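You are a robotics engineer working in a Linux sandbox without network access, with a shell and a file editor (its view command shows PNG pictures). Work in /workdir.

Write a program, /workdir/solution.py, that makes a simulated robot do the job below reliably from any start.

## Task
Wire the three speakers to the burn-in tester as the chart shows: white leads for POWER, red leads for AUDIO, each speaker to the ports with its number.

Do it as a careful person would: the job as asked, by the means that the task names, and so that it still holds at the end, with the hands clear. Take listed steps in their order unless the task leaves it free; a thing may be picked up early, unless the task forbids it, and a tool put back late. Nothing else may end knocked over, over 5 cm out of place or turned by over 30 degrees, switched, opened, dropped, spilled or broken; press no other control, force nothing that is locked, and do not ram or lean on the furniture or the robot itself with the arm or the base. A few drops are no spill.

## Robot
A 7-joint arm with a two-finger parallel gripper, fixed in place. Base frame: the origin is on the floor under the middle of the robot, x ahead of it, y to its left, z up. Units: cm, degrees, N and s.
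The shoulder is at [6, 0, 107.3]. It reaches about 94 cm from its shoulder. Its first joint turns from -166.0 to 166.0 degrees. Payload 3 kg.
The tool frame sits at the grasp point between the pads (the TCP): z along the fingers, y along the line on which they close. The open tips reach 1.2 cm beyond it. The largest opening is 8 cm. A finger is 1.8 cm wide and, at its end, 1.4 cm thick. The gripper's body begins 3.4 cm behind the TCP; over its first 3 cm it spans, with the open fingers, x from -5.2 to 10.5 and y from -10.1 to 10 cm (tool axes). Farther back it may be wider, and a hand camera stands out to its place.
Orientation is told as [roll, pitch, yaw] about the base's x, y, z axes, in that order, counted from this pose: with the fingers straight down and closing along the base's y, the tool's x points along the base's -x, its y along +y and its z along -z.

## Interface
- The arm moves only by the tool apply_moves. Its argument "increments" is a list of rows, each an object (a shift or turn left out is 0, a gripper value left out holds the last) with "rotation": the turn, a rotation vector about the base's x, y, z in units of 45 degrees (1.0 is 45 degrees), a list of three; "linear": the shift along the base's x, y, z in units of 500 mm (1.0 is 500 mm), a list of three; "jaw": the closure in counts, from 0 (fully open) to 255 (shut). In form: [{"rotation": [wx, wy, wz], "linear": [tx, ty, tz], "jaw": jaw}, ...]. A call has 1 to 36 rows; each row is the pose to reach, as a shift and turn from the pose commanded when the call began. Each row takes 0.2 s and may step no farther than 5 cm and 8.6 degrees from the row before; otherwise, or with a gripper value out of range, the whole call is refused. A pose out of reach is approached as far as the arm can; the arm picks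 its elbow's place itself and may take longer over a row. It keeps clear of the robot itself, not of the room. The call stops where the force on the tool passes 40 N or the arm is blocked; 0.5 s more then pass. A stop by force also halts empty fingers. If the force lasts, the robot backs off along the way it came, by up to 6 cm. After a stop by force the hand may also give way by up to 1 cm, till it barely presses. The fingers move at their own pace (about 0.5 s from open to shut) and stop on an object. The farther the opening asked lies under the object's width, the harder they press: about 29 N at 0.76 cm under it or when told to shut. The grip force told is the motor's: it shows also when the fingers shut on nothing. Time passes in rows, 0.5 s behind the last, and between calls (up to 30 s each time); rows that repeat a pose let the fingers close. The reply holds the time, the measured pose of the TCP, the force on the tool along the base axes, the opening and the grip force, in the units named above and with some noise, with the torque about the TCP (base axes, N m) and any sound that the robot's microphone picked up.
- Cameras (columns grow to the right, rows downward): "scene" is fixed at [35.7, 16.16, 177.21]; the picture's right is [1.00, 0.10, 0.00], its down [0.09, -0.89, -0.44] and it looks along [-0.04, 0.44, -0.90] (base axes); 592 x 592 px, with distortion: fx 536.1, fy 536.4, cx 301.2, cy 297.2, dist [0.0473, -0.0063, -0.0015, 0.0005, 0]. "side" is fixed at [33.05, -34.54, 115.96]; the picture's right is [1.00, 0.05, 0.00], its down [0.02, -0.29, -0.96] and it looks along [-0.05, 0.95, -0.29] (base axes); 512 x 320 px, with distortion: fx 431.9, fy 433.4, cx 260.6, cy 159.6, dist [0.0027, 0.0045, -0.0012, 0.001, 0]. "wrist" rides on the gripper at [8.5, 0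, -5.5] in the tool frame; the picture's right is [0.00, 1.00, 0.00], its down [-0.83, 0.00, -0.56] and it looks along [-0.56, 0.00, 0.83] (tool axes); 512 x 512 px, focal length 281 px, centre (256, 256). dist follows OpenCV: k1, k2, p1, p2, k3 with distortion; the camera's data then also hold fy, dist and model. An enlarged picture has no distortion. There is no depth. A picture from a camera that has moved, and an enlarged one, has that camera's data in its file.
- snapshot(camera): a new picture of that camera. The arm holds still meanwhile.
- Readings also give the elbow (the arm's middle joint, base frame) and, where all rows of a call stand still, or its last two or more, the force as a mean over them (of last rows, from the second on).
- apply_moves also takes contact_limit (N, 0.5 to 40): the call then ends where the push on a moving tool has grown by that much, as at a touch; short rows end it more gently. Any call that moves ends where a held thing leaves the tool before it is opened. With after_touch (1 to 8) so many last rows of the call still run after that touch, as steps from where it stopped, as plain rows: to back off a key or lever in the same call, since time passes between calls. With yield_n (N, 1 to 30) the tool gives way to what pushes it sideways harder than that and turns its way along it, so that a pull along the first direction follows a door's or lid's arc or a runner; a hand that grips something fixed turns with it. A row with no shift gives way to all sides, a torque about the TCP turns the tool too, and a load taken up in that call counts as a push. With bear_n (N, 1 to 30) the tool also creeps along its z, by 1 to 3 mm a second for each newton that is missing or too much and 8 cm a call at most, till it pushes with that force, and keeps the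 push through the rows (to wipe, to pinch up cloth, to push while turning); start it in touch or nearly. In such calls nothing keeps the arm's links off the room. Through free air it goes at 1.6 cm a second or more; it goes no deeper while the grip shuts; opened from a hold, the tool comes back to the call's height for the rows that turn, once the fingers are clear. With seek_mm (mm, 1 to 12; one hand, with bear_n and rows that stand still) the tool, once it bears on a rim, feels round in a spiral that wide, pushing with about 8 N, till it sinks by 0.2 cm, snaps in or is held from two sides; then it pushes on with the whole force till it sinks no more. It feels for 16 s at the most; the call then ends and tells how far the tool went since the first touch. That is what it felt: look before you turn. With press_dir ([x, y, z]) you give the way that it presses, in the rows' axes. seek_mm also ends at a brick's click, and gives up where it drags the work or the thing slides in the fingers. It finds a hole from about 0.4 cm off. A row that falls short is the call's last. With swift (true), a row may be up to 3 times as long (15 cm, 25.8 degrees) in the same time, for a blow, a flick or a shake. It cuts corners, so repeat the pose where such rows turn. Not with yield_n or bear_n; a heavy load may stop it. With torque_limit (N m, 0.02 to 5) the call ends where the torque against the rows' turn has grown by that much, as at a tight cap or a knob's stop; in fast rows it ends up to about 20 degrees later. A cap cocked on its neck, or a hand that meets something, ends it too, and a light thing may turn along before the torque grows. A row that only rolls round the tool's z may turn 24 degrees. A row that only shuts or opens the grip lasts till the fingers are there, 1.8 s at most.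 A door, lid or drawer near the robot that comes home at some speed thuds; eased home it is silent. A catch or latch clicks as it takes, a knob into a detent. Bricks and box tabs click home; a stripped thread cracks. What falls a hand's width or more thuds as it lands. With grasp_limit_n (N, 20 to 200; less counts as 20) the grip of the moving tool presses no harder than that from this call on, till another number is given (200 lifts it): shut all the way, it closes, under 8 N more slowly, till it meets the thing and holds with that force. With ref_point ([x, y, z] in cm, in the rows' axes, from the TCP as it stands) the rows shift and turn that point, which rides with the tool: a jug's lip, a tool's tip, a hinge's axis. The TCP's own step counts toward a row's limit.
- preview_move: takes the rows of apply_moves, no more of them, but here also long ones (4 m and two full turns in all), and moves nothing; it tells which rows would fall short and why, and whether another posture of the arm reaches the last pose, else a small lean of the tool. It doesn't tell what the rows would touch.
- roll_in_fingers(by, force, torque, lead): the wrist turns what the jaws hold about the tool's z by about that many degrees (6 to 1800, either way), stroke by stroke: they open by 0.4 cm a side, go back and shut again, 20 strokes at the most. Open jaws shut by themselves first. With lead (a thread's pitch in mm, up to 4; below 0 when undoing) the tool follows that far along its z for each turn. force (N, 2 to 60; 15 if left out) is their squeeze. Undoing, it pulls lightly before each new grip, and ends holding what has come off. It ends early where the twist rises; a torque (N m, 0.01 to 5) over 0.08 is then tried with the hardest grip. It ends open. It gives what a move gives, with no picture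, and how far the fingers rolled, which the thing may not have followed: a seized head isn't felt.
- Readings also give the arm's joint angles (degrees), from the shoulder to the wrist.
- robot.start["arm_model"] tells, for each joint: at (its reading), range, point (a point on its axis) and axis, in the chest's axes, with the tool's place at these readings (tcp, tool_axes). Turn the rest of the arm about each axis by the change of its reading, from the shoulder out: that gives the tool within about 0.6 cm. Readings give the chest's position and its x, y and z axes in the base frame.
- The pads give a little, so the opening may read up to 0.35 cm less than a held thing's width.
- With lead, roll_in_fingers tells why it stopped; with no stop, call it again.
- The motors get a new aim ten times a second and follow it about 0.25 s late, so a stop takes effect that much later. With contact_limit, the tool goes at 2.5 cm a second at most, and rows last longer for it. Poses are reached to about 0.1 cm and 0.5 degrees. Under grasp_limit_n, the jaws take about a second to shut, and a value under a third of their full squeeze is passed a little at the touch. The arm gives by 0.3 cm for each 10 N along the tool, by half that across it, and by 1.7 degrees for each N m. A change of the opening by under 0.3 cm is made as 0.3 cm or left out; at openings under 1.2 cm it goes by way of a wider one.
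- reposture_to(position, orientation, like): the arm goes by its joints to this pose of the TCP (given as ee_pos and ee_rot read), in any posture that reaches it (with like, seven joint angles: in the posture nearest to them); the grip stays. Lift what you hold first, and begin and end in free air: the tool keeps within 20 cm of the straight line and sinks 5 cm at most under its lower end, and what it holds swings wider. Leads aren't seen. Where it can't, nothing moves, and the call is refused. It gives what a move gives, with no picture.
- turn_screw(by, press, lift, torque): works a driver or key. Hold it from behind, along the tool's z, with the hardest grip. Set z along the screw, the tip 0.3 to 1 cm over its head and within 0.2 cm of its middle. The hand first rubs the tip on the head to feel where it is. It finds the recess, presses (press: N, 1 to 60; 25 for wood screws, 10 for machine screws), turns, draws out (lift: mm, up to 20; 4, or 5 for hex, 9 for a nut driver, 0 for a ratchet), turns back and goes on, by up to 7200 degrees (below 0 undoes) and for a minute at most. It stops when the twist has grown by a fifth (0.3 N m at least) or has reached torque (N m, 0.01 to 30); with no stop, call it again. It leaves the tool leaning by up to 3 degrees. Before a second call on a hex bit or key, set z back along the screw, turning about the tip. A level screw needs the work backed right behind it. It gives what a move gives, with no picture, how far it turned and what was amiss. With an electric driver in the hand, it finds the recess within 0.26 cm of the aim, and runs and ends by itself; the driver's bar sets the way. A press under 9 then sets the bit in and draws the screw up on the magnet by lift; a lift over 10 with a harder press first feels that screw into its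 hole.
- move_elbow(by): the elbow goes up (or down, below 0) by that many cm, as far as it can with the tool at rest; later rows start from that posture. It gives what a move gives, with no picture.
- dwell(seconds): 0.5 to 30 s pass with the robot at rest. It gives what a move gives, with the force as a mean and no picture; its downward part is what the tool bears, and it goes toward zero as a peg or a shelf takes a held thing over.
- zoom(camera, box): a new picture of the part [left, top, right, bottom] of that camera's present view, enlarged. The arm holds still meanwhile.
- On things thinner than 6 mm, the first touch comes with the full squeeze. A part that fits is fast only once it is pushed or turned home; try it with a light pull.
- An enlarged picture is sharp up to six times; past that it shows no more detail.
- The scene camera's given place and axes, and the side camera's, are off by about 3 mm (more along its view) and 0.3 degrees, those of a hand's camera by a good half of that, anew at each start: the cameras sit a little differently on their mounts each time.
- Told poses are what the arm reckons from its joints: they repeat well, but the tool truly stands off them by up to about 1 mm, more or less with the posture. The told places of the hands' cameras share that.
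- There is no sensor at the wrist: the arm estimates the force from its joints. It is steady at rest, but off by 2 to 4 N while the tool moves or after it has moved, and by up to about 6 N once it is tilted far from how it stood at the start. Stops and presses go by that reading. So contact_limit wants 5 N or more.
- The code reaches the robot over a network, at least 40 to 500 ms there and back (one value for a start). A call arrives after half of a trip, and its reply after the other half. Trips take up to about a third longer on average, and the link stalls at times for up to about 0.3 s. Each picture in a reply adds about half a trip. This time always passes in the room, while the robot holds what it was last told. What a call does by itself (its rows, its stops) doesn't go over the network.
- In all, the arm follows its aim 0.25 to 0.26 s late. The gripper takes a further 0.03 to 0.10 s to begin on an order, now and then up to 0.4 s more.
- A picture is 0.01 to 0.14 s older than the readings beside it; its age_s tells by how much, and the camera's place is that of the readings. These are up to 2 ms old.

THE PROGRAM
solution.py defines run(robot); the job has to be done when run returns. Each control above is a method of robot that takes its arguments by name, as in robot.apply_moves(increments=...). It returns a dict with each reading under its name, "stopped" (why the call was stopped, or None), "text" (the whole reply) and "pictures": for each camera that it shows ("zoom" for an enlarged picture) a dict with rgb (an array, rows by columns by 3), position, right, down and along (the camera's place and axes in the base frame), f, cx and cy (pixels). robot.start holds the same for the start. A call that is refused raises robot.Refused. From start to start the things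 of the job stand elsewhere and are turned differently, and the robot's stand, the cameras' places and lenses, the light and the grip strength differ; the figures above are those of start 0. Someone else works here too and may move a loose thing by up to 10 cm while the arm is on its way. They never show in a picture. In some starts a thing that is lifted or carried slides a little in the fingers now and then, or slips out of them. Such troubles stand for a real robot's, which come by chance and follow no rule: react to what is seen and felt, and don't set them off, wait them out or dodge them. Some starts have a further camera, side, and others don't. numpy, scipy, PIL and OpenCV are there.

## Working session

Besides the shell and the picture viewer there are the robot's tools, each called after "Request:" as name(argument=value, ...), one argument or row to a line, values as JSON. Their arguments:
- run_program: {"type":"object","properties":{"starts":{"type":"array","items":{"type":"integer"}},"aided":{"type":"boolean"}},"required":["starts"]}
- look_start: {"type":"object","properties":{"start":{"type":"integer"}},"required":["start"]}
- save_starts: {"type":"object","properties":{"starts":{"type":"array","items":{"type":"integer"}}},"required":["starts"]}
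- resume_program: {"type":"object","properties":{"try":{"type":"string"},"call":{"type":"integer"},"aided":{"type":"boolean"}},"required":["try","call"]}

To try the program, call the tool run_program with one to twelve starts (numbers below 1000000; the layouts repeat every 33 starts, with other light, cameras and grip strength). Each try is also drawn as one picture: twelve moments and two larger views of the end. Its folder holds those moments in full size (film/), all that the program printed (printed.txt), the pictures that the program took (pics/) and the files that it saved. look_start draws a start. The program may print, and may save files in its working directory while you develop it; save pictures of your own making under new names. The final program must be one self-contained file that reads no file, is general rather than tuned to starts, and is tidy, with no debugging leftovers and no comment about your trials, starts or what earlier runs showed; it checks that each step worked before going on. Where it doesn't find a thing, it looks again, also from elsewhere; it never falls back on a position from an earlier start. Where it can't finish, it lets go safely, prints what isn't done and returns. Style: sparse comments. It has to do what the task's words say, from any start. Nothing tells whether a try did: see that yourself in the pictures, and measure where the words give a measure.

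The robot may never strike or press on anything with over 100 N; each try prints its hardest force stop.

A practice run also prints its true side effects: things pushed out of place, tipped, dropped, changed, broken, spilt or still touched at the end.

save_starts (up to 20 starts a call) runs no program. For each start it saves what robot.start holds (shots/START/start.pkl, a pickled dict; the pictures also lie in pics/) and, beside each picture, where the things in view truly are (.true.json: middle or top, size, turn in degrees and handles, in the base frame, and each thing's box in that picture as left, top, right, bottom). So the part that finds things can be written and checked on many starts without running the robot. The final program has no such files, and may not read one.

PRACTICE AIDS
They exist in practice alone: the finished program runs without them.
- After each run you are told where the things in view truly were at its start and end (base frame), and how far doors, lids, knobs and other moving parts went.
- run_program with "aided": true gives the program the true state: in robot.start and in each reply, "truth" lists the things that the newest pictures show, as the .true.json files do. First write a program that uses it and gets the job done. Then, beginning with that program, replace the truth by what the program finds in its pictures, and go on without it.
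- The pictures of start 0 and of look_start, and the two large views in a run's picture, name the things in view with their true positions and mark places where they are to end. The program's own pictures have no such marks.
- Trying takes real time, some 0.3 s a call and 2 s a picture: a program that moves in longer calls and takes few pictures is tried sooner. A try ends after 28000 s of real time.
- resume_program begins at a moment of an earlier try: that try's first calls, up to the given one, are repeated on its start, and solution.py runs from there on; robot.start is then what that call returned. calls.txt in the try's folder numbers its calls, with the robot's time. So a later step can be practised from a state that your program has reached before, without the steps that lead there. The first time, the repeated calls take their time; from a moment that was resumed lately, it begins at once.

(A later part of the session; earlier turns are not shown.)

```bash
cd /workdir && cat src/40_leads.py
```

```text
# ---------------------------------------------------------------- seeing the leads

BODY, NECK, CABLE = 2.6, 1.0, 26.0
CORNER = {"wide": 0.23, "slim": 0.23, "red": 0.3}  # how much of the rear is rounded off
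WIDTH = {"wide": 1.6, "slim": 1.2, "red": 1.04, "on edge": 0.9}
THICK = {"wide": 0.9, "slim": 0.8, "red": 1.04}
TIP = {"wide": 0.9, "slim": 0.65, "red": 1.4, "on edge": 0.8}
COLOUR = {"wide": "white", "slim": "white", "red": "red", "on edge": "white"}
GRIPPED = {"wide": 1.52, "slim": 1.15, "red": 0.87}


def blur(image, sigma):
    return cv2.GaussianBlur(image.astype(np.float32), (0, 0), sigma)


def ramp(value, zero, one):
    return np.clip((value - zero) / (one - zero), 0, 1).astype(np.float32)


def disc(radius):
    return cv2.getStructuringElement(cv2.MORPH_ELLIPSE, (2 * int(radius) + 1,) * 2)


def direction(heading):
    a = np.radians(heading)
    return np.stack([-np.sin(a), np.cos(a)], -1)


def heading_of(d):
    return np.degrees(np.arctan2(-d[..., 0], d[..., 1]))


def placed(at, heading, local):
    """Points given as (ahead, to the left) of poses on the mat."""
    d = direction(heading)[..., None, :]
    return np.asarray(at)[..., None, :] + local[:, :1] * d + local[:, 1:] * d[..., ::-1] * vec(-1, 1)


def raised(xy, z):
    return np.concatenate([xy, np.full(np.shape(xy)[:-1] + (1,), z)], -1)


def resample(line, step):
    along = np.r_[0, np.cumsum(np.linalg.norm(np.diff(line, axis=0), axis=1))]
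    marks = np.arange(0, along[-1], step)
    return np.c_[np.interp(marks, along, line[:, 0]), np.interp(marks, along, line[:, 1])]


def patch(along, across):
    return np.array(list(itertools.product(along, across)), float)


class Plug:
    """A plug on the mat; at is the middle of its body, dip is how far a bend in the cable tips it on its nose."""

    def __init__(self, kind, at, heading, score=0.0, dip=0.0):
        self.kind, self.at, self.heading, self.score, self.dip = kind, np.asarray(at, float), float(wrap(heading)), score, dip

    def point(self, forward):
        return self.at + forward * direction(self.heading)

    def local(self, points):
        """Points on the mat as (ahead, to the left) of the plug."""
        return (points - self.at) @ np.c_[direction(self.heading), direction(self.heading + 90)]

    def same_as(self, other, distance, angle):
        return np.linalg.norm(self.at - other.at) < distance and abs(wrap(self.heading - other.heading)) < angle


class Map:
    """Pictures from one place, laid out on the mat, with how white and how red each spot is."""

    def __init__(self, views, span_x, span_y, step, mat_edge=None, level=0.45):
        self.corner, self.step, self.eye, self.level = vec(span_x[0], span_y[0]), step, views[0].p, level
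        points = grid(level * Z, X, Y, span_x, span_y, step)
        self.x, self.y = points[..., 0], points[..., 1]
        self.rgb, mat = np.zeros(points.shape, np.float32), np.ones(points.shape, np.float32)
        self.seen = np.zeros(self.x.shape, bool)
        for view in views:
            rgb, inside = view.sample(points).astype(np.float32), view.shows(points, 1)
            self.rgb[inside], mat[inside] = rgb[inside], self.mat_colour(rgb, inside)[inside]
            self.seen |= inside
        r, g, b = blur(self.rgb, 0.04 / step).transpose(2, 0, 1) + 1
        self.bare = (r / b < 1.3 * mat[..., 0] / mat[..., 2]) & self.seen
        self.mat_edge = self.find_edges() if mat_edge is None else mat_edge
        self.shade = {"white": (g / mat[..., 1] - 1) / (np.minimum(2.0, 250 / mat[..., 1]) - 1), "red": (r - g) / mat[..., 1]}
        self.shade["white"] *= ramp(r / b, 0.6, 0.8)
        rim = self.y[:, 0] < self.mat_edge[1] + 0.1
        if rim.any():  # the bench's pale edge, where white shows only faintly
            bench = rim & (self.y[:, 0] > self.mat_edge[1] - 1.6)
            usual = ndimage.median_filter(np.median(b[bench], axis=0) if bench.any() else b[0], int(7 / step), mode="mirror")
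            self.shade["white"][rim] = (b[rim] - usual) / np.maximum(np.minimum(0.3 * usual, 252 - usual), 12)
        self.ink = {"white": ramp(self.shade["white"], 0.2, 0.7), "red": ramp((r - g) / (r + g), 0.12, 0.4)}
        away = (abs(self.x) < 17.2) & (self.y > 0)
        if self.eye[2] > 25:
            outline = cv2.convexHull(self.cell(self.seen_at(TESTER_OUTLINE)).astype(np.int32))
            away |= cv2.fillConvexPoly(np.zeros(self.x.shape, np.uint8), outline, 1) > 0
        away |= ~self.seen | (self.x < self.mat_edge[0] + 0.15) | (self.y < self.mat_edge[1] - 1.9)
        solid = ~self.bare & ~away & (self.y > self.mat_edge[1])
        self.solid = cv2.morphologyEx(solid.astype(np.uint8), cv2.MORPH_OPEN, disc(2.0 / step))
        away |= cv2.dilate(self.solid, np.ones((int(0.9 / step),) * 2, np.uint8)) > 0
        for colour in self.ink:
            self.ink[colour][away] = 0
            self.shade[colour] = np.where(away, 0, np.maximum(self.shade[colour], 0)).astype(np.float32)
        self.hidden = away.astype(np.float32)
        self.leads = np.maximum(self.ink["white"], self.ink["red"])

    def mat_colour(self, rgb, inside):
        """The colour of the bare mat about each spot."""
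        blue = (inside & (rgb[..., 2] > 1.4 * rgb[..., 0]) & (rgb[..., 2] > 50)).astype(np.float32)
        size = np.maximum((vec(*blue.shape[::-1]) * self.step * 2).astype(int), 2)
        weight, total = (blur(cv2.resize(a, size, interpolation=cv2.INTER_AREA), 4) for a in (blue, rgb * blue[..., None]))
        mean = (rgb * blue[..., None]).sum((0, 1)) / max(blue.sum(), 1) + 1
        return cv2.resize(((total + 1e-3 * mean) / (weight[..., None] + 1e-3)).astype(np.float32), blue.shape[::-1])

    def find_edges(self):
        rows = self.bare[:, (self.x[0] > -30) & (self.x[0] < 40)].mean(1) > 0.3
        cols = self.bare[(self.y[:, 0] > -20) & (self.y[:, 0] < 0)].mean(0) > 0.3
        return vec(self.x[0, cols.argmax()], self.y[rows.argmax(), 0])

    def seen_at(self, points):
        """Where points in space show in the map."""
        return (self.eye + (points - self.eye) * (self.eye[2] - self.level) / (self.eye[2] - points[..., 2:]))[..., :2]

    def cell(self, xy):
        return (xy - self.corner) / self.step

    def read(self, image, xy):
        c = self.cell(xy)
        return ndimage.map_coordinates(image, [c[..., 1], c[..., 0]], order=1, mode="constant")

    def plug_score(self, kind, at, heading):
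        ink, half, tip = self.ink[COLOUR[kind]], WIDTH[kind] / 2, BODY / 2 + TIP[kind]

        def mean(along, across):
            return self.read(ink, placed(at, heading, patch(along, across))).mean(-1)
        length = np.linspace(-1.05, 1.05, 5)
        flanks = np.stack([mean(length, [s * (half + 0.3)]) for s in (1, -1)])
        shoulders = np.stack([mean([-2.0, -2.4], [s * max(half - 0.1, 0.55)]) for s in (1, -1)])
        beyond = mean([1.75, 2.2] if kind == "red" else [tip + 0.35, tip + 0.8], [-0.25, 0, 0.25])
        return (mean(length, [0.14 - half, half - 0.14]) + 0.5 * mean(length, [0]) + 0.5 * mean([-1.7, -2.1, -2.5, -2.9], [0]) - 1
                - 0.3 * flanks.min(0) - 0.2 * flanks.mean(0) - 0.2 * shoulders.min(0) - 0.1 * shoulders.mean(0) - 0.35 * beyond
                - 0.12 * (kind == "on edge"))

    def polish(self, kind, at, heading):
        moves = np.array(list(itertools.product((0, -1, 1), repeat=3)))
        for size in (0.2, 0.2, 0.1, 0.1, 0.05):
            ats, headings = at + size * moves[:, :2], heading + 25 * size * moves[:, 2]
            scores = self.plug_score(kind, ats, headings)
            near = np.exp((scores - scores.max()) / 0.02)
            at, heading = near @ ats / near.sum(), near @ headings / near.sum()
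        return Plug(kind, at, heading, float(self.plug_score(kind, at[None], vec(heading))[0]))

    def plugs(self, kinds):
        """The plugs of these kinds, all of one colour, the clearest first."""
        every = max(1, int(round(0.24 / self.step)))
        thick = blur(self.ink[COLOUR[kinds[0]]], 0.3 / self.step)[::every, ::every] > 0.66
        ats = np.c_[self.x[::every, ::every][thick], self.y[::every, ::every][thick]]
        headings, found = np.arange(0, 360, 12.0), []
        for kind in kinds if len(ats) else ():
            scores = self.plug_score(kind, ats[:, None], headings[None])
            for _ in range(14):
                i, j = np.unravel_index(scores.argmax(), scores.shape)
                if scores[i, j] < 0.35:
                    break
                found.append(self.polish(kind, ats[i], headings[j]))
                scores[np.linalg.norm(ats - ats[i], axis=1) < 0.9] = 0
        kept = []
        for plug in sorted(found, key=lambda p: -p.score):
            axis = placed(plug.at, plug.heading, patch([-1, 0, 1], [0]))
            taken = [cKDTree(placed(k.at, k.heading, patch(np.linspace(-1.5, 1.3, 8), [0]))) for k in kept]
            if plug.score > 0.5 and all(body.query(axis)[0].min() > 0.7 for body in taken):
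                kept.append(plug)
        return kept

    def breadth(self, plug):
        across = np.arange(-1.1, 1.11, 0.05)
        cuts = self.read(self.shade["white"], placed(plug.at, plug.heading, patch(np.linspace(-0.8, 0.8, 7), across)))
        cuts = cuts.reshape(7, -1)
        return float(np.median(ramp(cuts / max(np.percentile(cuts, 75), 0.1), 0.6, 0.9).sum(1)) * 0.05)

    def trace(self, colour, start, heading, ends):
        """Follows a cable for its whole length; gives its best course and the best one to each of the plugs."""
        pace, bends = 0.5, vec(0, -6, 6, -13, 13, -22, 22, -34, 34)
        cover = np.maximum(self.ink[colour], np.maximum(0.75 * self.leads, 0.7 * self.hidden))
        fan = patch([0], [-0.3, -0.15, 0, 0.15, 0.3])
        at = np.repeat(placed(start, heading, fan), 5, 0)
        way = heading + np.tile(vec(-24, -12, 0, 12, 24), 5)
        cost, history, arrivals = np.zeros(25), [(at, None)], {}

        def course(n, i):
            points = []
            for places, parents in history[n::-1]:
                points.append(places[i])
                i = i if parents is None else parents[i]
            return np.array(points[::-1])
        for n in range(1, int((CABLE + 3.5) / pace)):
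            parent = np.repeat(np.arange(len(at)), len(bends))
            bend = np.tile(bends, len(at))
            way = way[parent] + bend
            at = at[parent] + pace * direction(way)
            middle, left, right = self.read(self.shade[colour], placed(at, way, patch([0], [0, 0.26, -0.26]))).T
            ridge = ramp((middle - np.maximum(left, right)) / np.maximum(middle, 0.3), -0.15, 0.25)
            gap = 1 - self.read(cover, placed(at, way, patch([-0.25, 0], [0]))).mean(1)
            cost = cost[parent] + 2.5 * gap + 0.25 * (1 - ridge) + (bend / 20) ** 2
            order = np.argsort(cost)
            order = order[cost[order] < cost[order[0]] + 12]
            key = np.round(np.c_[at / 0.18, way % 360 / 11]).astype(np.int64)[order] @ [10 ** 6, 10 ** 2, 1]
            keep = order[np.sort(np.unique(key, return_index=True)[1])[:400]]
            at, way, cost = at[keep], way[keep], cost[keep]
            history.append((at, parent[keep]))
            if n == int(CABLE / pace):
                loose_end = course(n, 0)
            for j, plug in enumerate(ends if n * pace > CABLE - 3.5 else ()):
                forward, aside = (vec(-BODY / 2 - NECK, 0) - plug.local(at)).T
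                length = n * pace + forward
                total = (cost * CABLE / (n * pace) + (np.maximum(abs(length - CABLE) - 0.6, 0) / 0.6) ** 2 + (aside / 0.3) ** 2
                         + (wrap(way - plug.heading) / 35) ** 2 + 99 * (abs(forward) > 0.3))
                i = total.argmin()
                if total[i] < min(30, arrivals.get(j, (30,))[0]):
                    arrivals[j] = total[i], course(n, i), length[i]
        return loose_end, arrivals


def front_edge(view, plug):
    """How far the front of a plug's body lies ahead of where it was thought to be."""
    ahead, left = (np.r_[direction(plug.heading + a), 0] for a in (0, 90))
    top = np.r_[plug.point(BODY / 2), THICK[plug.kind] - 0.03]
    strip = view.sample(grid(top, left, ahead, (-0.16, 0.16), (-1.0, 1.0), 0.02)).mean(1)
    tone = strip[:, 0] - strip[:, 1] if plug.kind == "red" else strip.sum(1)
    drop = -ndimage.gaussian_filter1d(tone, 1.5, order=1)
    first = np.argmax(drop > 0.4 * drop.max())
    return (first + drop[first:first + 6].argmax()) * 0.02 - 1.0


def body_ends(view, plug):
    """Where the outline of a plug narrows to its neck and to its tip, as seen against the mat."""
    ahead, left = (np.r_[direction(plug.heading + a), 0] for a in (0, 90))
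    half = WIDTH[plug.kind] / 2
    rgb = view.sample(grid(raised(plug.at, 0), left, ahead, (-half - 0.4, half + 0.4), (-2.4, 3.6), 0.02)) + 1.0
    warmth = blur(rgb[..., 0] / (rgb[..., 0] + rgb[..., 2]), 1)
    mat, body = np.percentile(warmth[:, [0, -1]], 30), np.median(warmth[120:170, 30:-30])
    narrow = np.nonzero((warmth > (mat + body) / 2).sum(1) * 0.02 < 2 * half - 0.18)[0] * 0.02 - 2.4
    return narrow[narrow < 0.4].max(initial=-2.4), narrow[narrow > 0.4].min(initial=3.6)


def refined(view, plug):
    """The plug with its exact place along its heading, and its dip, which shortens its outline."""
    eye, height, top = plug.local(view.p[:2])[0], view.p[2], THICK[plug.kind] - 0.03
    rear, narrowing = body_ends(view, plug)
    front = eye + (BODY / 2 + front_edge(view, plug) - eye) * height / (height - top)
    if plug.kind != "red":
        front = min(front, narrowing)  # a bright tip can pass for a white body
    dips = np.radians(np.r_[0, 3:21])
    noses = eye + (front - eye) * (1 - top * np.cos(dips) / height) - top * np.sin(dips)
    tails = eye + (rear - CORNER[plug.kind] - eye) * (1 - BODY * np.sin(dips) / height)
    best = np.abs(noses - tails - BODY * np.cos(dips)).argmin()
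    return Plug(plug.kind, plug.point(noses[best] - BODY / 2 + 0.05), plug.heading, dip=np.degrees(dips[best]))


class End:
    """A free plug with its cable; the other end is in this port of the tester, or is the mate lying on the mat."""

    def __init__(self, colour, plug, cable, port=None, mate=None, margin=0.0):
        self.colour, self.plug, self.port, self.mate = colour, plug, port, mate
        self.line = np.array(([plug.at] if plug else []) + list(cable) + ([mate.at] if mate else []))
        self.margin, self.sure = margin, margin > 4
        self.loose = self.sure and port is None
        self.over = []  # the leads that cross this one, and how surely they lie on top

    def same_lead(self, other):
        return other is self or self.mate is not None and other.plug is self.mate

    def burden(self):
        """What speaks against lifting this lead: loose ones on top of it would be carried off."""
        return sum(surely * (3 if other.port is not None else 14) for other, surely in self.over)


def crossings(a, b):
    a = resample(a, 0.1)
    apart = cKDTree(resample(b, 0.1)).query(a)[0]
    labels, count = ndimage.label(apart < 0.4)
    closest = [i for i, in ndimage.minimum_position(apart, labels, range(1, count + 1))] if count else []
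    return [a[i] for i in closest if apart[i] < 0.1]


def dimming(view, end, other, at):
    """How much darker a cable is right beside another one, as it is where it passes under that one."""
    line = resample(end.line, 0.04)
    across = direction(heading_of(np.gradient(ndimage.gaussian_filter1d(line, 4, axis=0, mode="nearest"), axis=0)) + 90)
    apart = np.where(np.linalg.norm(line - at, axis=1) < 3, cKDTree(resample(other.line, 0.04)).query(line)[0], 9)
    cuts = raised(line[:, None] + across[:, None] * np.linspace(-0.08, 0.08, 5)[:, None], 0.45)
    tone = view.sample(cuts)[..., 0 if end.colour == "red" else 2].max(1) + 1.0
    beside = tone[(apart > 0.15) & (apart < 0.45)]
    return 1 - np.percentile(beside, 25) / np.percentile(tone[apart < 1.2], 75) if len(beside) else 0.0


def find_ends(survey, colour, ports, loose, plugged, last_seen):
    """Pairs the plugs of one colour with the ports in use, and so many loose leads' plugs with each other."""
    seated = cKDTree(np.array([survey.seen_at(port - d * Y) for port in plugged for d in np.arange(0, 3, 0.3)] + [(99, 99)]))
    plugs = [plug for plug in survey.plugs(["wide", "slim", "on edge"] if colour == "white" else ["red"])
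             if seated.query(plug.at)[0] > 0.9][:len(ports) + 2 * loose + 2]
    slimness = [ramp(survey.breadth(p), 1.55, 1.2) if colour == "white" else 0.0 for p in plugs]
    roots = [(survey.seen_at(TESTER_PORTS[i][1] - (BODY + NECK) * Y), 180.0) for i in ports]
    roots += [(p.point(-BODY / 2 - NECK), p.heading + 180) for p in plugs]
    traces = [survey.trace(colour, at, heading, plugs) for at, heading in roots]
    first = len(ports)

    def link(a, b):
        tries = [traces[a][1].get(b - first)] + [traces[b][1].get(a - first)] * (a >= first)
        cost = min([t[0] for t in tries if t], default=99)
        if colour == "white":
            cost += 4 * (1 - (slimness[b - first] if a < first else abs(slimness[a - first] - slimness[b - first])))
        before = last_seen.get(ports[a]) if a < first else None
        if before and before.same_as(plugs[b - first], 0.8, 12):
            cost = min(cost, 20) - 6
        return cost

    def pairings(rest, spare):
        if not rest:
            yield 0.0, {}
            return
        a = rest[0]
        for cost, pairs in pairings(rest[1:], spare):
            yield cost + (20 if a < first else 3 + 10 * ramp(plugs[a - first].score, 0.5, 0.9)), pairs
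        for b in rest[1:]:
            if b >= first and (a < first or spare) and link(a, b) < 30:
                for cost, pairs in pairings([n for n in rest[1:] if n != b], spare - (a >= first)):
                    yield cost + link(a, b), {a: b, b: a, **pairs}
    ranked = sorted(pairings(list(range(len(roots))), loose), key=lambda t: t[0])
    best, pairs = ranked[0]
    ends = []
    for a, plug in enumerate(plugs, first):
        b = pairs.get(a)
        rivals = [cost for cost, other in ranked if min(other.get(a, first), first) != min(pairs.get(a, first), first)]
        margin = min(rivals + [best + 30]) - best
        if b is None:
            if plug.score > 0.8:
                plug.kind = plug.kind if colour == "red" else "slim" if slimness[a - first] > 0.5 else "wide"
                ends.append(End(colour, plug, traces[a][0], margin=margin * (loose > 0 and all(p in pairs for p in range(first)))))
            continue
        if a - first in traces[b][1]:
            cable = traces[b][1][a - first][1][::-1]
        else:
            cable = traces[a][0] if b < first else traces[a][1][b - first][1]
        if colour == "white":
            plug.kind = "slim" if b < first or survey.breadth(plug) < survey.breadth(plugs[b - first]) else "wide"
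        ends.append(End(colour, plug, cable, ports[b] if b < first else None, None if b < first else plugs[b - first], margin))
    return ends + [End(colour, None, traces[a][0][::-1], ports[a]) for a in range(first) if a not in pairs]
```

```bash
cd /workdir && cat src/50_plan.py; sed -n 205,232p src/60_work.py
```

```text
# ---------------------------------------------------------------- planning

HIGH_ABOVE, HOVER = 27.0, 12.0
PICK = {"tester": (32.0, 2.4), "speaker": (20.0, 2.0)}  # lean of the hand; grasp point behind the plug's front
PLUG_IN_LEAN = {"tester": 34.0, "speaker": 20.0}

HAND_POINTS = np.array(
    [(x, y, z) for x, z in ((-2.0, -3.4), (2.0, -3.4), (-3.2, -8), (3.2, -8)) for y in np.linspace(-10.3, 10.3, 15)]
    + [(x, y, z) for x, z in ((-5.3, -4.55), (-3.6, -4.55), (-5.3, -8.2), (7.55, -6.35), (9.7, -5.05), (11.1, -7.0), (5.5, -9))
       for y in (-1.3, 1.3)]
    + [(6 * np.cos(a), 6 * np.sin(a), z) for a in np.arange(0, 6.2, np.pi / 6) for z in (-11, -14.5, -18)]
    + [(x, s * y, z) for x in (-1, 1) for s in (-1, 1) for y, z in ((2.7, 1.2), (3.9, -2.3))])


def tip_height(lean):
    """Height of the TCP when the finger tips touch the mat."""
    a = np.radians(lean)
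    return 1.2 * np.cos(a) + 0.85 * np.sin(a)


def nearer(xy):
    """The hand comes in high from the robot's side, which spares reach."""
    return vec(xy[0], min(xy[1], 0.75 * xy[1] - 5))


class Room:
    """Heights of what stands on the bench, with a margin round it."""
    CORNER, STEP = vec(-70, -70), 0.5

    def __init__(self, survey, plugged):
        x, y = self.CORNER[:, None, None] + self.STEP * np.mgrid[:240, :320][::-1]
        self.height = np.zeros(x.shape, np.float32)
        xy = np.stack([x, y], -1)
        solid = survey.read(survey.solid.astype(np.float32), xy) > 0.5
        red = survey.read(survey.rgb[..., 0] / (survey.rgb[..., 1] + 1), xy) > 1.6
        labels, count = ndimage.label(solid)
        for i in range(1, count + 1):
            self.height[labels == i] = 4.5 if red[labels == i].mean() > 0.5 else 10
        blocks = [(0, 19.8, 2, 10, 1.5), (0, 17.5, 0, 12, 6.2), (0, 17.1, 0, 8, 16.4), (0, 32, 11.5, 60, 70), (0, 99, 22, 60, 70),
                  (75, 25.5, -26, 60, 12)] + [(p[0], 0.8, -4, 0, p[2] + 0.4) for p in plugged]
        for middle, half, near, far, top in blocks:
            self.height = np.maximum(self.height, top * ((abs(x - middle) <= half) & (y >= near) & (y <= far)))
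        self.height = cv2.dilate(self.height.astype(np.float32), disc(1))
        self.height[self.height > 0] += 0.3
        self.loops = vec(*(p[0] for p in plugged if p[2] == HIGH))

    def top(self, xy):
        i = np.clip(np.round((xy - self.CORNER) / self.STEP).astype(int), 0, np.array(self.height.shape[::-1]) - 1)
        return self.height[i[..., 1], i[..., 0]]

    def hits(self, p, r):
        points = p[..., None, :] + HAND_POINTS @ np.swapaxes(r, -1, -2)
        top = self.top(points[..., :2])
        return ((top > 0) & (points[..., 2] < top)).any(-1)

    def among_loops(self, points, reach):
        """Which of these points lie among the loops that hang from the speakers."""
        x, y, z = np.moveaxis(points, -1, 0)
        return (abs(x[..., None] - self.loops) < 9).any(-1) & (y > -reach) & (z < HIGH + 2)

    def brushes_loops(self, stops):
        return self.among_loops(np.array([p + HAND_POINTS @ r.T for p, r in route(stops)]), 13).any()

    def blocks(self, stops):
        path = [stops[0]] + [pose for a, b in zip(stops, stops[1:]) for pose in between(*a, *b, 1.5, 4)]
        return self.hits(np.array([p for p, _ in path]), np.array([r for _, r in path])).any()


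def grasp_pose(at, heading, side, dip=0.0):
    lean, back = PICK[side]
    nose = raised(at + BODY / 2 * direction(heading), 0)
    return nose + turn(2, heading) @ turn(0, -dip) @ vec(0, -back, tip_height(lean)), hand(heading, lean - dip)


def tip_rise(view, p, r, kind, side, strict):
    """How far a held plug's tip stands above where it would if it lay level, from how its ends show between the fingers."""
    lean, back = PICK[side]
    axes, floor = r @ hand(0, lean).T, tip_height(lean)

    def outline(x, y, z, outward):
        start = p + axes @ vec(x, y, z - floor)
        strip = view.sample(grid(start, axes[:, 0], outward * axes[:, 2], (-0.05, 0.05), (-0.55, 0.6), 0.01)).mean(1)
        tone = strip[:, 0] - strip[:, 1] if kind == "red" else strip.mean(1)
        dark = np.argmax(tone < tone.min() + max(14, 0.3 * (np.median(tone[:15]) - tone.min())))
        if dark >= 3 and ndimage.gaussian_filter1d(tone, 1.5, order=1)[max(0, dark - 4):dark + 2].min() < -2:
            return outward * (dark * 0.01 - 0.55)
    front = outline(0, back, THICK[kind], 1)
    if front is None or abs(front) > 0.34:
        raise Trouble("the plug has slid in the fingers")
    corners = [outline(s * (WIDTH[kind] / 2 - 0.27), back - BODY, 0, -1) for s in (1, -1) if kind != "red"]
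    rear = max([c for c in corners if c is not None and abs(c - front) < 0.3], default=None)
    note('inhand', kind, front, rear, str(corners))
    if strict and corners and rear is None:
        raise Trouble("the plug has tilted in the fingers")
    front -= 0.04
    rear = min(0.5 * front, 0.06 - 0.7 * front) if rear is None else rear - 0.08
    if kind == "wide" and rear - front > 0.045:  # nose down: the front hides behind the rear
        front = min(front, 0.0)
    return front + (front - rear) * TIP[kind] / BODY


def crowding(survey, end, ends, side):
    """How much of other leads lies on or by a plug, where the fingers or the hand's camera would come down."""
    plug, half = end.plug, WIDTH[end.plug.kind] / 2
    fingers = patch(np.arange(-1.9, 0.3, 0.1), [s * (half + d) for s in (1, -1) for d in np.arange(0.45, 2.0, 0.1)])
    flanks = patch(np.arange(0.3, 1.3 + TIP[plug.kind], 0.1), [s * (half + d) for s in (1, -1) for d in (0.45, 0.6)])
    other = survey.ink["white" if plug.kind == "red" else "red"]
    on_top = survey.read(other, placed(plug.at, plug.heading, patch(np.arange(-2, 1.0, 0.1), np.arange(-half, half, 0.1))))
    beside = survey.read(survey.leads, placed(plug.at, plug.heading, np.r_[fingers, flanks]))
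    count = (beside > 0.6).sum() + (on_top > 0.6).sum()
    for stranger in (e for e in ends if e.plug and not end.same_lead(e)):
        ahead, left = plug.local(resample(stranger.line, 0.05)).T
        count += ((abs(ahead + 0.8) < 1.1) & (abs(left) < half + 0.5)).sum()
        count += 30 * (side == "tester" and np.linalg.norm(stranger.plug.at - plug.point(-12)) < 2.3)
    return count * 0.01


def show_pose(port, side, kind):
    """Holding a plug up to the camera, with a speaker's black face behind it."""
    speaker = min(SPEAKERS, key=lambda x: abs(x - port[0]))
    height = 13.9 if side == "tester" else 15.3 if kind == "red" else 15.9
    return vec(speaker + np.copysign(2.5, port[0] - speaker), -7.0, height), hand(0, PLUG_IN_LEAN[side])


# For each of the tester's ports: where a hanging lead is let down, so that the six free ends fan out.
LAYING = np.array([(-33, -7), (-30, -11.3), (-24, -15.6), (23, -14.5), (30, -10.5), (35, -6)])


CARRYING = ((34, 0), (15, 0), (0, 0), (45, 40))  # lean and outward turn of the hand up there, to suit the arm's reach


def laying_stops(index, lean, outward):
    x, y = LAYING[index]
    side = np.sign(x)
    heading = -side * max(outward, 15 * (index == 0))
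    return [(vec(x, y, 34), hand(heading, lean)), (vec(x - 2 * side, y, 26), hand(-side * outward, lean)),
            (vec(x - 12 * side, 0.5 * y - 4, 17), hand(0, (lean + PLUG_IN_LEAN["tester"]) / 2))]


def laid_course(index):
    """About where the lead of a port comes to lie."""
    x, (far, y) = TESTER_PORTS[index][1][0], LAYING[index]
    return resample(np.array([(x, -3), (1.05 * x, -12), (0.7 * x + 0.3 * far, 0.4 * y - 15), (0.97 * far, y - 7)]), 0.5)


class Job:
    """Taking one plug to one port."""

    def __init__(self, end, side, index, port):
        self.end, self.side, self.index, self.port = end, side, index, port
        self.posture, self.carrying = None, CARRYING[0]

    def stops(self, plug):
        """From above the plug, down to it, and on to showing it to the camera."""
        p, r = grasp_pose(plug.at, plug.heading, self.side, plug.dip)
        lean, clear = PLUG_IN_LEAN[self.side], min(p[1], -12.5)
        stops = [(raised(nearer(p), HIGH_ABOVE), r), (raised(p[:2], HOVER), r), (p, r), (p + 2.5 * Z, r)]
        if p[1] > clear + 1:
            stops.append((vec(p[0], clear, 6.5), r))
        if self.side == "tester":
            lean = self.carrying[0]
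            stops.append((vec(p[0], clear, 22), hand(plug.heading, min(lean, PICK[self.side][0]))))
            rest = laying_stops(self.index, *self.carrying)
            stops.append((vec(0.6 * p[0] + 0.4 * rest[0][0][0], clear, 32), hand(plug.heading / 2, lean)))
        else:
            rest = [(vec(np.clip(p[0], self.port[0] - 8, self.port[0] + 8), max(clear, -15.0), 12), hand(0, lean))]
            stops.append(((stops[-1][0] + rest[0][0]) / 2 + 2 * Z, hand(plug.heading / 2, lean)))
        return stops + rest + [show_pose(self.port, self.side, plug_kind(self.side, self.index))]

    def plan(self, arm, room, plug):
        """The strain on the arm; infinite if the hand would hit something."""
        best = np.inf, None, CARRYING[0]
        for self.carrying in CARRYING if self.side == "tester" else CARRYING[:1]:
            stops = self.stops(plug)
            if best[0] < 12 or room.blocks(stops[:-1]):
                continue
            r = stops[-1][1]
            stops += [(self.port + vec(0, -6, 0), r), (self.port + vec(0, -2, 1), r), (vec(self.port[0], -10, HIGH_ABOVE), r)]
            strain, posture = arm.best_posture(stops)
            if strain < best[0] - 3:
                best = strain, posture, self.carrying
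        strain, self.posture, self.carrying = best
        return strain


def wrist_place(arm, p, r):
    """Where the wrist is, from the shoulder."""
    return p - Kinematics.HAND[2] * r[..., 2] - (arm.kin.shoulder - arm.origin) @ arm.axes


def stretch(arm, p, r):
    """How far the arm has to reach at the least, from its shoulder to its wrist joint."""
    x, y, z = np.moveaxis((wrist_place(arm, p, r)[..., None, :] @ r)[..., 0, :], -1, 0)
    return np.hypot(np.hypot(x, y) + Kinematics.HAND[0], z)


class Goodness:
    """How far a plug's pose lies inside (above 0) or outside the poses from which it can be taken, in cm."""

    def __init__(self, arm, room, survey, side):
        self.corner, self.step = vec(-46, -34, -180), vec(1.5, 1.5, 10)
        x, y, heading = self.corner[:, None, None, None] + self.step[:, None, None, None] * np.mgrid[:66, :31, :36]
        p, r = grasp_pose(np.stack([x, y], -1), heading, side)
        bearing = heading - heading_of(wrist_place(arm, p, r))
        reach = stretch(arm, p, r)
        good = (~room.hits(p, r) & (reach < 66.5) & (bearing > 4 * np.maximum(0, 42 - reach) - 125) & (abs(heading) < 140)
                & (x > survey.mat_edge[0] + 2) & (y > survey.mat_edge[1]))
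        depth = [ndimage.distance_transform_edt(m, sampling=(1.5, 1.5, 1.2)) for m in (good, ~good)]
        self.depth = depth[0] - depth[1]

    def __call__(self, at, heading):
        index = (np.concatenate([at, wrap(heading)[..., None]], -1) - self.corner) / self.step
        return ndimage.map_coordinates(self.depth, np.moveaxis(index, -1, 0), order=1, mode="nearest")


def resting_shapes(port):
    """Natural ways for a loose lead to lie, or one that comes from this port: points 1 cm apart, from the plug back."""
    if port is None:
        x, y, heading = np.mgrid[-20:31:2.5, -21:-7:2, -120:121:15].reshape(3, -1)
        return placed(np.c_[x, y], heading, patch(-np.arange(31), [0]))
    bend, middle = np.mgrid[-140:141:14, 7:20:2].reshape(2, -1, 1)
    courses = 180 + bend * ramp(np.arange(28), middle - 7, middle + 7)
    return (root(port) + np.cumsum(direction(courses), 1))[:, ::-1]


def root(port):
    return TESTER_PORTS[port][1][:2] - (0, BODY + NECK)


class Hold:
    """A grip on a lead, so many cm from a plug; the course is the cable's way toward that plug once it is gripped."""

    def __init__(self, cost, link, at, course, flip, lean, gap):
        self.cost, self.link, self.at, self.course, self.flip, self.lean, self.gap = cost, link, at, course, flip, lean, gap

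    def pose(self, xy, height=0.0, swing=0.0, roll=0.0):
        course = self.course + swing
        rolled = turn(2, course) @ turn(1, roll) @ turn(2, -course)
        return raised(xy, tip_height(self.lean) + height), rolled @ hand(course + self.flip, self.lean)

    def release(self, xy, swing, twist):
        """Letting go on the mat, or from a rolled hand as low as its body allows."""
        return self.pose(xy, 6.8 * bool(twist), swing, twist)


class Shift:
    """Lifting a lead and laying it down in a new shape, in which its plug can be taken."""

    def __init__(self, cost, end, hold, shape, swing, roots, outcome, twist):
        self.cost, self.end, self.hold, self.tied, self.outcome, self.posture = cost, end, hold, bool(roots), outcome, None
        self.twist = twist
        at, goal, length = hold.at, shape[hold.link], len(shape) - hold.link
        clear = vec(at[0], min(at[1], -12.5))
        if roots:
            lift, anchor = min(8, length / 3.5), np.mean(roots, 0)
            way = [(at, 2.5, 0), ((at + clear) / 2, lift, 0), ((clear + goal) / 2, lift, swing / 2), (goal, lift, swing)]
            way = [(anchor + (xy - anchor) * min(1, 0.85 * length / np.linalg.norm(xy - anchor)), z, s) for xy, z, s in way]
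        else:
            tail, ahead = shape[-1], unit(goal - shape[-1])
            way = [(at, 2.5, 0), (clear, 5, 0), (clear, 0.7 * length, 0), ((clear + tail + 7 * ahead) / 2, length + 1, swing / 2)]
            way += [(tail + d * ahead, z, swing) for d, z in ((7, length + 1), (9, length - 6), (0.62 * length, 0.5 * length))]
        way = [(nearer(at), HIGH_ABOVE, 0), (at, HOVER, 0), (at, 0, 0)] + way + [(goal, 8 if twist else 2.5, swing, twist / 2)]
        self.stops = [hold.pose(*stop) for stop in way]
        self.stops += [hold.release(goal, swing, twist), hold.pose(goal, HOVER + 6 * bool(twist), swing)]


def raking_stops(at):
    """Shut fingers come down between the tester and a lead at its foot, and draw that lead out."""
    r = hand(0, PLUG_IN_LEAN["tester"])
    p = vec(at[0], min(at[1] + 1.1, -2.2), tip_height(PLUG_IN_LEAN["tester"]))
    return [(p + vec(0, y, z), r) for y, z in ((-7, HIGH_ABOVE), (-1.5, 5), (0, 0), (-1, 0), (-9, 0), (-8.5, 3))]


class ShiftPlanner:
    """Finds shifts of one lead, which may come from any of these ports, or is loose if there are none."""

    def __init__(self, arm, room, survey, goodness, ends, end, ports):
        self.arm, self.room, self.survey, self.end, self.roots = arm, room, survey, end, [root(port) for port in ports]
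        strangers = [e for e in ends if not end.same_lead(e)]
        lines = [np.concatenate([[(99, 99)]] + [resample(e.line, 0.2) for e in group])
                 for group in (strangers, [e for e in strangers if not e.loose])]
        self.others, self.tied_others = cKDTree(np.r_[self.other_ink(), lines[0]]), cKDTree(lines[1])
        self.shapes = shapes = np.concatenate([resting_shapes(port) for port in ports or [None]])
        self.headings = heading_of(shapes[:, 0] - shapes[:, 2])
        self.depth, self.space = goodness(shapes[:, 0], self.headings), self.others.query(shapes)[0]
        plugs = cKDTree([e.plug.at for e in strangers if e.plug] + [(99, 99)])
        self.clutter = (0.06 * (self.space < 1).sum(1) + 0.3 * (plugs.query(shapes)[0] < 2.5).sum(1)
                        + np.maximum(0, survey.mat_edge + (2.5 if ports else 4.5) - shapes).sum((1, 2))
                        + (room.top(shapes[:, :26 if ports else None]) > 0).sum(1)
                        + 6 * room.among_loops(raised(shapes[:, 0], 0), 15) + 6 * room.among_loops(raised(shapes[:, 0], 0), 12))
        for other, surely in end.over if ports else ():
            if other.port is not None:  # lifted across a lead that lies on it, it would wind round that one
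                self.clutter += 25 * surely * (self.left_of(other, shapes[:, 0]) != self.left_of(other, end.line[0]))

    def left_of(self, other, points):
        anchor = np.mean(self.roots + [root(other.port)], 0)
        return heading_of(anchor - points) < heading_of(anchor - other.line[0])

    def other_ink(self):
        survey = self.survey
        inked = np.c_[survey.x[::2, ::2].ravel(), survey.y[::2, ::2].ravel()][survey.leads[::2, ::2].ravel() > 0.6]
        inked = inked[cKDTree(resample(self.end.line, 0.2)).query(inked)[0] > 0.45]
        for plug in filter(None, (self.end.plug, self.end.mate)):
            ahead, left = plug.local(inked).T
            inked = inked[(abs(ahead - 0.3) > 2.7) | (abs(left) > WIDTH[plug.kind] / 2 + 0.35)]
        return inked

    def shun(self, plug, weight, radius):
        """Counts against the shapes that leave the plug about like this one."""
        apart = np.hypot(np.linalg.norm(self.shapes[:, 0] - plug.at, axis=1), wrap(self.headings - plug.heading) / 8)
        self.clutter += weight * np.exp(-(apart / radius) ** 2)

    def holds(self, chain, plug, failures):
        courses = np.unwrap(heading_of(chain[:-1] - chain[1:])[::-1] % 360, period=360)[::-1]
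        for link in [0] * (plug is not None) + [4, 5, 6, 7, 8, 10, 12, 14, 16, 18]:
            if link > len(chain) - 9:
                break
            at, course = chain[link], courses[max(link - 1, 0):link + 1].mean()
            if link and self.survey.read(self.survey.leads, at[None])[0] < 0.5 or at[1] < self.survey.mat_edge[1] - 1.5:
                continue
            found, tried = [], sum(np.linalg.norm(at - f) < 2.5 for f in failures)
            for askew, spare in itertools.product((0, 25, -25, 45, -45, 62, -62)[:7 if link else 5], (2.2, 1.1)):
                gap = (0.4 if link else WIDTH[plug.kind]) + spare + 1.8 * np.tan(np.radians(abs(askew)))
                feet = placed(at, course + askew, patch((-0.8, 0, 0.8), np.linspace(-gap / 2 - 1.3, gap / 2 + 1.3, 17)))
                cost = (0.3 * link + (askew / 28) ** 2 - 0.2 * spare + 5 * tried + 6 * (self.others.query(feet)[0].min() < 0.3)
                        + 30 * (self.tied_others.query(feet)[0].min() < 0.4) + 30 * self.room.among_loops(raised(at, 0), 10))
                for flip, lean in () if self.room.top(feet).any() else itertools.product((0, 180), (0, 15, 30)):
                    hold = Hold(cost + lean / 20, link, at, course + askew, flip, lean, gap)
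                    if not self.room.hits(*hold.pose(at)) and stretch(self.arm, *hold.pose(at)) < 71:
                        found.append(hold)
            for flip in (0, 180):
                best = {(h.course, h.lean): h for h in sorted(found, key=lambda h: -h.cost) if h.flip == flip}
                yield from sorted(best.values(), key=lambda h: h.cost)[:2]

    def layings(self, hold, toll=0.0, far_end=False, twist=0.0):
        """A few good ways to lay the lead down from this hold."""
        shapes = self.shapes[:, ::-1] if far_end else self.shapes
        doubt, goals = 2.5 * far_end + 0.2 * hold.link, shapes[:, hold.link]
        course = heading_of(shapes[:, max(hold.link - 1, 0)] - shapes[:, hold.link + 1])
        swings = course % 360 - hold.course if self.roots else wrap(course - hold.course)
        cost = (toll + hold.cost + 2.5 * far_end + self.clutter + np.maximum(0, 3.5 + doubt - self.depth) + abs(swings) / 80
                + 1.5 * np.maximum(0, 4 + doubt / 2 - self.space[:, :3].min(1)) + 0.03 * np.linalg.norm(goals - hold.at, axis=1))
        for place in self.roots:
            cost += 99 * (np.linalg.norm(goals - place, axis=1) > 0.89 * (28 - hold.link))
            cost += abs(heading_of(place - goals) - heading_of(place - hold.at)) / 20 / len(self.roots)
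        best = np.argsort(cost)[:400]
        pose = hold.release(goals[best], swings[best], twist)
        best = best[~self.room.hits(*pose) & (stretch(self.arm, *pose) < 69) & (cost[best] < 90)]
        varied = np.r_[np.unique(self.headings[best] // 40, return_index=True)[1], 3, 10]
        outcomes = {i: Plug("red", self.shapes[i, 0], self.headings[i]) for i in best[np.unique(varied[varied < len(best)])]}
        return [Shift(cost[i], self.end, hold, shapes[i], swings[i], self.roots, plug, twist) for i, plug in outcomes.items()]

    def options(self, failures, toll):
        chain = resample(self.end.line, 1.0)
        found = [shift for hold in self.holds(chain, self.end.plug, failures) for shift in self.layings(hold, toll)]
        if self.end.mate and not self.roots:
            found += [shift for hold in self.holds(chain[::-1], self.end.mate, failures) for shift in self.layings(hold, toll, True)]
        return found

    def untwistings(self, failures, twist):
        """Shifts by the cable, which leave the plug free to roll, or by the plug from a rolled hand."""
        holds = self.holds(resample(self.end.line, 1.0), self.end.plug, failures)
        return [shift for hold in holds if (hold.link == hold.lean == 0 if twist else hold.link)
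                for shift in self.layings(hold, twist=twist)]
        best, sequels = None, {}
        for shift in sorted(options, key=lambda s: s.cost)[:300]:
            if shift.cost > (best.cost - 1 if best else worth):
                break
            if self.room.blocks(shift.stops) or shift.twist and self.room.brushes_loops(shift.stops[-3:]):
                continue
            if shift.end in to_be_taken:
                key = shift.end.colour, *shift.outcome.at, shift.outcome.heading
                if key not in sequels:
                    sequels[key] = self.job_for(shift.end).plan(self.arm, self.room, shift.outcome)
                shift.cost += 0.1 * sequels[key] if sequels[key] < TOO_AWKWARD else 15
            if best is None or shift.cost < best.cost:
                strain, shift.posture = self.arm.best_posture(shift.stops)
                shift.cost += 0.15 * strain
                if strain < TOO_AWKWARD and shift.cost < (best.cost if best else worth + 4):
                    best = shift
        return best

    def touch_down(self, p, r, clear):
        """Lowers the open fingers until they touch the mat, and takes the height of this pose from there."""
        arm, floor = self.arm, raised(p[:2], tip_height(lean_of(r)))
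        arm.go((floor + 1.5 * Z, r), contact_limit=15)
        for _ in range(2):
            arm.line(floor - 0.3 * Z, r, step=0.15, rest=0, contact_limit=6)
            if arm.p[2] < floor[2] + clear:
                arm.line(p + (arm.p[2] - floor[2] + (0.04 if arm.stopped else 0.2)) * Z, r)
                return
        raise Trouble("the fingers came down on something")
```

```bash
cd /workdir && cat dbg.py off.py t53.py x9.py lgs.sh
```

```text
import pickle, time, os
np.set_printoptions(precision=2,suppress=True,linewidth=200)
_n=[0]; _W=[None]
def _plain(x):
    if isinstance(x,Map): return None
    if isinstance(x,View): return dict(vars(x),rgb=cv2.imencode('.png',x.rgb)[1],_view=1)
    if isinstance(x,(Plug,End)): return {k:_plain(v) for k,v in vars(x).items()}
    if isinstance(x,(list,tuple)): return [_plain(v) for v in x]
    return x
def note(tag,*a):
    w=_W[0]; arm=w.arm; extra=None
    if tag in TRUTH and 'truth' in w.robot.start:
        t=w.robot.snapshot(camera='wrist').get('truth')
        if t: extra=[(x['name'].split()[0],(vec(*x['centre'])-arm.origin)@arm.axes,wrap(x['yaw']-rotvec(arm.axes)[2]),x['tilt'],x.get('foot_top_z')) for x in t if 'plug' in x['name']]
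    txt=[x for x in a if isinstance(x,(str,int,float,np.ndarray,np.number,np.bool_,dict,type(None)))]
    if tag=='survey': txt=['%s%s@%s:%.0f'%(e.plug.kind[0] if e.plug else '?','' if e.port is None else e.port,e.plug.at.round() if e.plug else '',e.margin) for e in a[1]]
    if tag=='close': txt=[(p.at-a[2].at,round(p.heading-a[2].heading)) for p in a[3]]
    with open('log.txt','a') as f: print('%d t%.0f'%(_n[0],arm.reply['time_s']),tag,*[('%.2f'%x if isinstance(x,float) else x) for x in txt],file=f)
    with open('log.pkl','ab') as f: pickle.dump(dict(n=_n[0],tag=tag,a=_plain(a),p=arm.p,r=arm.r,q=arm.q,width=arm.width,truth=extra,origin=arm.origin,axes=arm.axes,done={k:set(v) for k,v in w.done.items()},mat_edge=w.mat_edge,shoulder=arm.kin.shoulder),f)
    _n[0]+=1
TRUTH=('close','held','pushed')
def run(robot):
    _W[0]=Wiring(robot)
    try:
        _W[0].work(); print('DONE',sum(map(len,_W[0].done.values())))
    except Exception:
        import traceback
        with open('log.txt','a') as f: f.write(traceback.format_exc())
        print('CRASH',traceback.format_exc().splitlines()[-1])
# offline replay of final-build runs from their pictures
import dv; exec(open("dv.py").read())
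def note(tag,*a):
    if tag in SHOW: print('  ',tag,*[(round(float(x),2) if isinstance(x,(float,np.floating)) else x) for x in a if not isinstance(x,(View,Map,list))])
SHOW={'job'}
def pics(run):
    fs=sorted(glob.glob('runs/%s/pics/*zoom.json'%run),key=lambda f:int(os.path.basename(f).split('_')[0]))
    return {int(os.path.basename(f).split('_')[0]):f for f in fs}
def data(f):
    d=json.load(open(f)); d['rgb']=cv2.imread(f[:-4]+'png')[...,::-1].copy(); return d
def start_of(run): return pickle.load(open('shots/%d/start.pkl'%(int(run.split('start')[1])%33),'rb'))
def survey_pics(run):
    P=pics(run); calls=[l.split() for l in open('runs/%s/calls.txt'%run)]; z=[i for i,c in enumerate(calls) if c[3]=='zoom']; ids=list(P); out=[]
    for k,i in enumerate(z):
        if calls[i-1][3]!='zoom' and [c[3] for c in calls[i:i+3]]==['zoom']*3 and json.load(open(P[ids[k]]))['position'][2]>125: out.append((ids[k],int(calls[i][0])-1))
    return out
class Fake:
    Refused=KeyError
    def __init__(s,run): s.start=start_of(run); s.P=pics(run); s.queue=[]
    def zoom(s,camera,box): return {'pictures':{'zoom':data(s.P[s.queue.pop(0)])}}
def state(run):
    r=Fake(run); a=Arm(r); ids=list(r.P); first=survey_pics(run)[0][0]; k=ids.index(first)
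    v=View(data(r.P[first])); right=-unit(v.r[:,0]*vec(1,1,0)); a.axes=np.c_[right,np.cross(Z,right),Z]; a.origin=v.p-a.axes@(vec(5,-17,48)+hand(0,-12)@EYE[0])
    m=[a.view(data(r.P[i])) for i in ids[k-6:k-3]]
    a.mount_shift,a.mount_turn,miss=fit_mount([(m[0],-1,8.0),(m[1],1,8.0),(m[2],-1,0.0),(m[2],1,0.0)])
    a.shift_frame(*fit_tester([a.view(data(r.P[i])) for i in ids[k-3:k]]))
    return r,a
def world(run,pic,tester,speaker=(),w=None):
    if w is None:
        r,a=state(run); w=Wiring(r); w.arm=a; w.travel=lambda stops:None; w.run=run
        first=survey_pics(run)[0][0]; r.queue=[i for i in r.P if i>=first]; w.find_layers,keep=(lambda:None),w.find_layers; w.look_around(); w.find_layers=keep
    w.done={'tester':set(tester),'speaker':set(speaker)}; w.robot.queue=[i for i in w.robot.P if i>=pic]
    w.arm.p,w.arm.r=vec(5,-17,48),hand(0,-12); q=w.arm.kin.postures(*w.arm.in_base(w.arm.p,w.arm.r)); w.arm.q=q[w.arm.kin.strain(q).argmin()]
    w.look_around(); return w
def tell(w):
    for e in w.ends: print('  end',e.colour,e.plug and (e.plug.kind,e.plug.at.round(1),round(e.plug.heading)),'port',e.port,'margin',round(float(e.margin),1),'over',[(o.port,round(float(s),1)) for o,s in e.over])
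def write_res(run,tester,speaker=(),extra=''):
    w=world(run,survey_pics(run)[0][0],()); a=w.arm; st=start_of(run)
    S=dict(origin=a.origin.tolist(),axes=a.axes.tolist(),done=dict(tester=list(tester),speaker=list(speaker)),mat=w.mat_edge.tolist(),shift=a.mount_shift.tolist(),
       model={k:np.array(v).tolist() for k,v in st['arm_model'].items() if k in('point','range')})
    t=open('mkres.py').read(); return t[t.index("'''")+3:t.rindex("'''")]%S+extra
exec(open('off.py').read())
run='061_start328'; print(survey_pics(run))
w=None
for pic in (261,281,302):
    w=world(run,pic,[0,1,2,4,5],w=w); print(pic); tell(w)
    job,awk,corn=w.choose_job(); print('job',job and job.end.plug.at,[e.plug and e.plug.at.round() for e in awk],corn)
    g=Goodness(w.arm,w.room,w.survey,w.side)
    for e in w.ends:
        pl=w.planner(e,g); o=pl.options(w.failures,e.burden()); o.sort(key=lambda s:s.cost)
        print('   opts',e.colour,e.port,e.plug.at.round(),len(o),[(round(s.cost),s.hold.link,w.room.blocks(s.stops)) for s in o[:3]])
    s=w.choose_shift(awk,90); print('shift',s and (s.cost,s.end.port,s.hold.link,s.hold.at,s.outcome.at))
exec(open('off.py').read())
TILT='''
def tilts(w):
    a=w.arm; t=w.robot.snapshot(camera='scene').get('truth',[])+w.robot.snapshot(camera='wrist').get('truth',[])
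    out={tuple(((vec(*x['centre'])-a.origin)@a.axes).round(1)):(x['name'][:4],round(x['tilt'])) for x in t if 'white plug' in x['name']}
    return [(*v,*map(float,k)) for k,v in out.items() if k[1]<-4 and k[0]>XMIN]
'''
extra=TILT+'''
XMIN=-20
def run(robot):
    w=resumed(robot); a=w.arm
    w.look_around(); end=min((e for e in w.ends if e.loose),key=lambda e:e.plug.at[0]); w.failures=[end.plug.at]*1; print(tilts(w))
    s=w.untwist(end); st=s.stops; print('hold',s.hold.link,s.hold.at,s.hold.course,s.hold.flip,s.hold.lean,'aim',s.outcome.at,s.outcome.heading)
    w.hover(st,s.posture,s.hold.gap); w.touch_down(*st[2],0.6); a.grip(0)
    for p,r in st[3:-1]:
        a.go((p,r)); print(p.round(1),tilts(w))
    w.let_go(); print(tilts(w))
'''
if __name__=='__main__':
    print([p for p in survey_pics('061_start327') if 250<p[0]<400])
    open('res.py','w').write(write_res('061_start327',[0,1,3,4,5],[],extra))
#!/bin/sh
for d in /workdir/runs/$1_start*; do ./lg.sh $(basename $d) | sed -E 's/\|[0-9]+ [rws]@[-0-9,]+:[0-9.]+ ([TS][0-9]) home /\1 /g; s/c@[-0-9,]+:[0-9.]+ //g'; done
```

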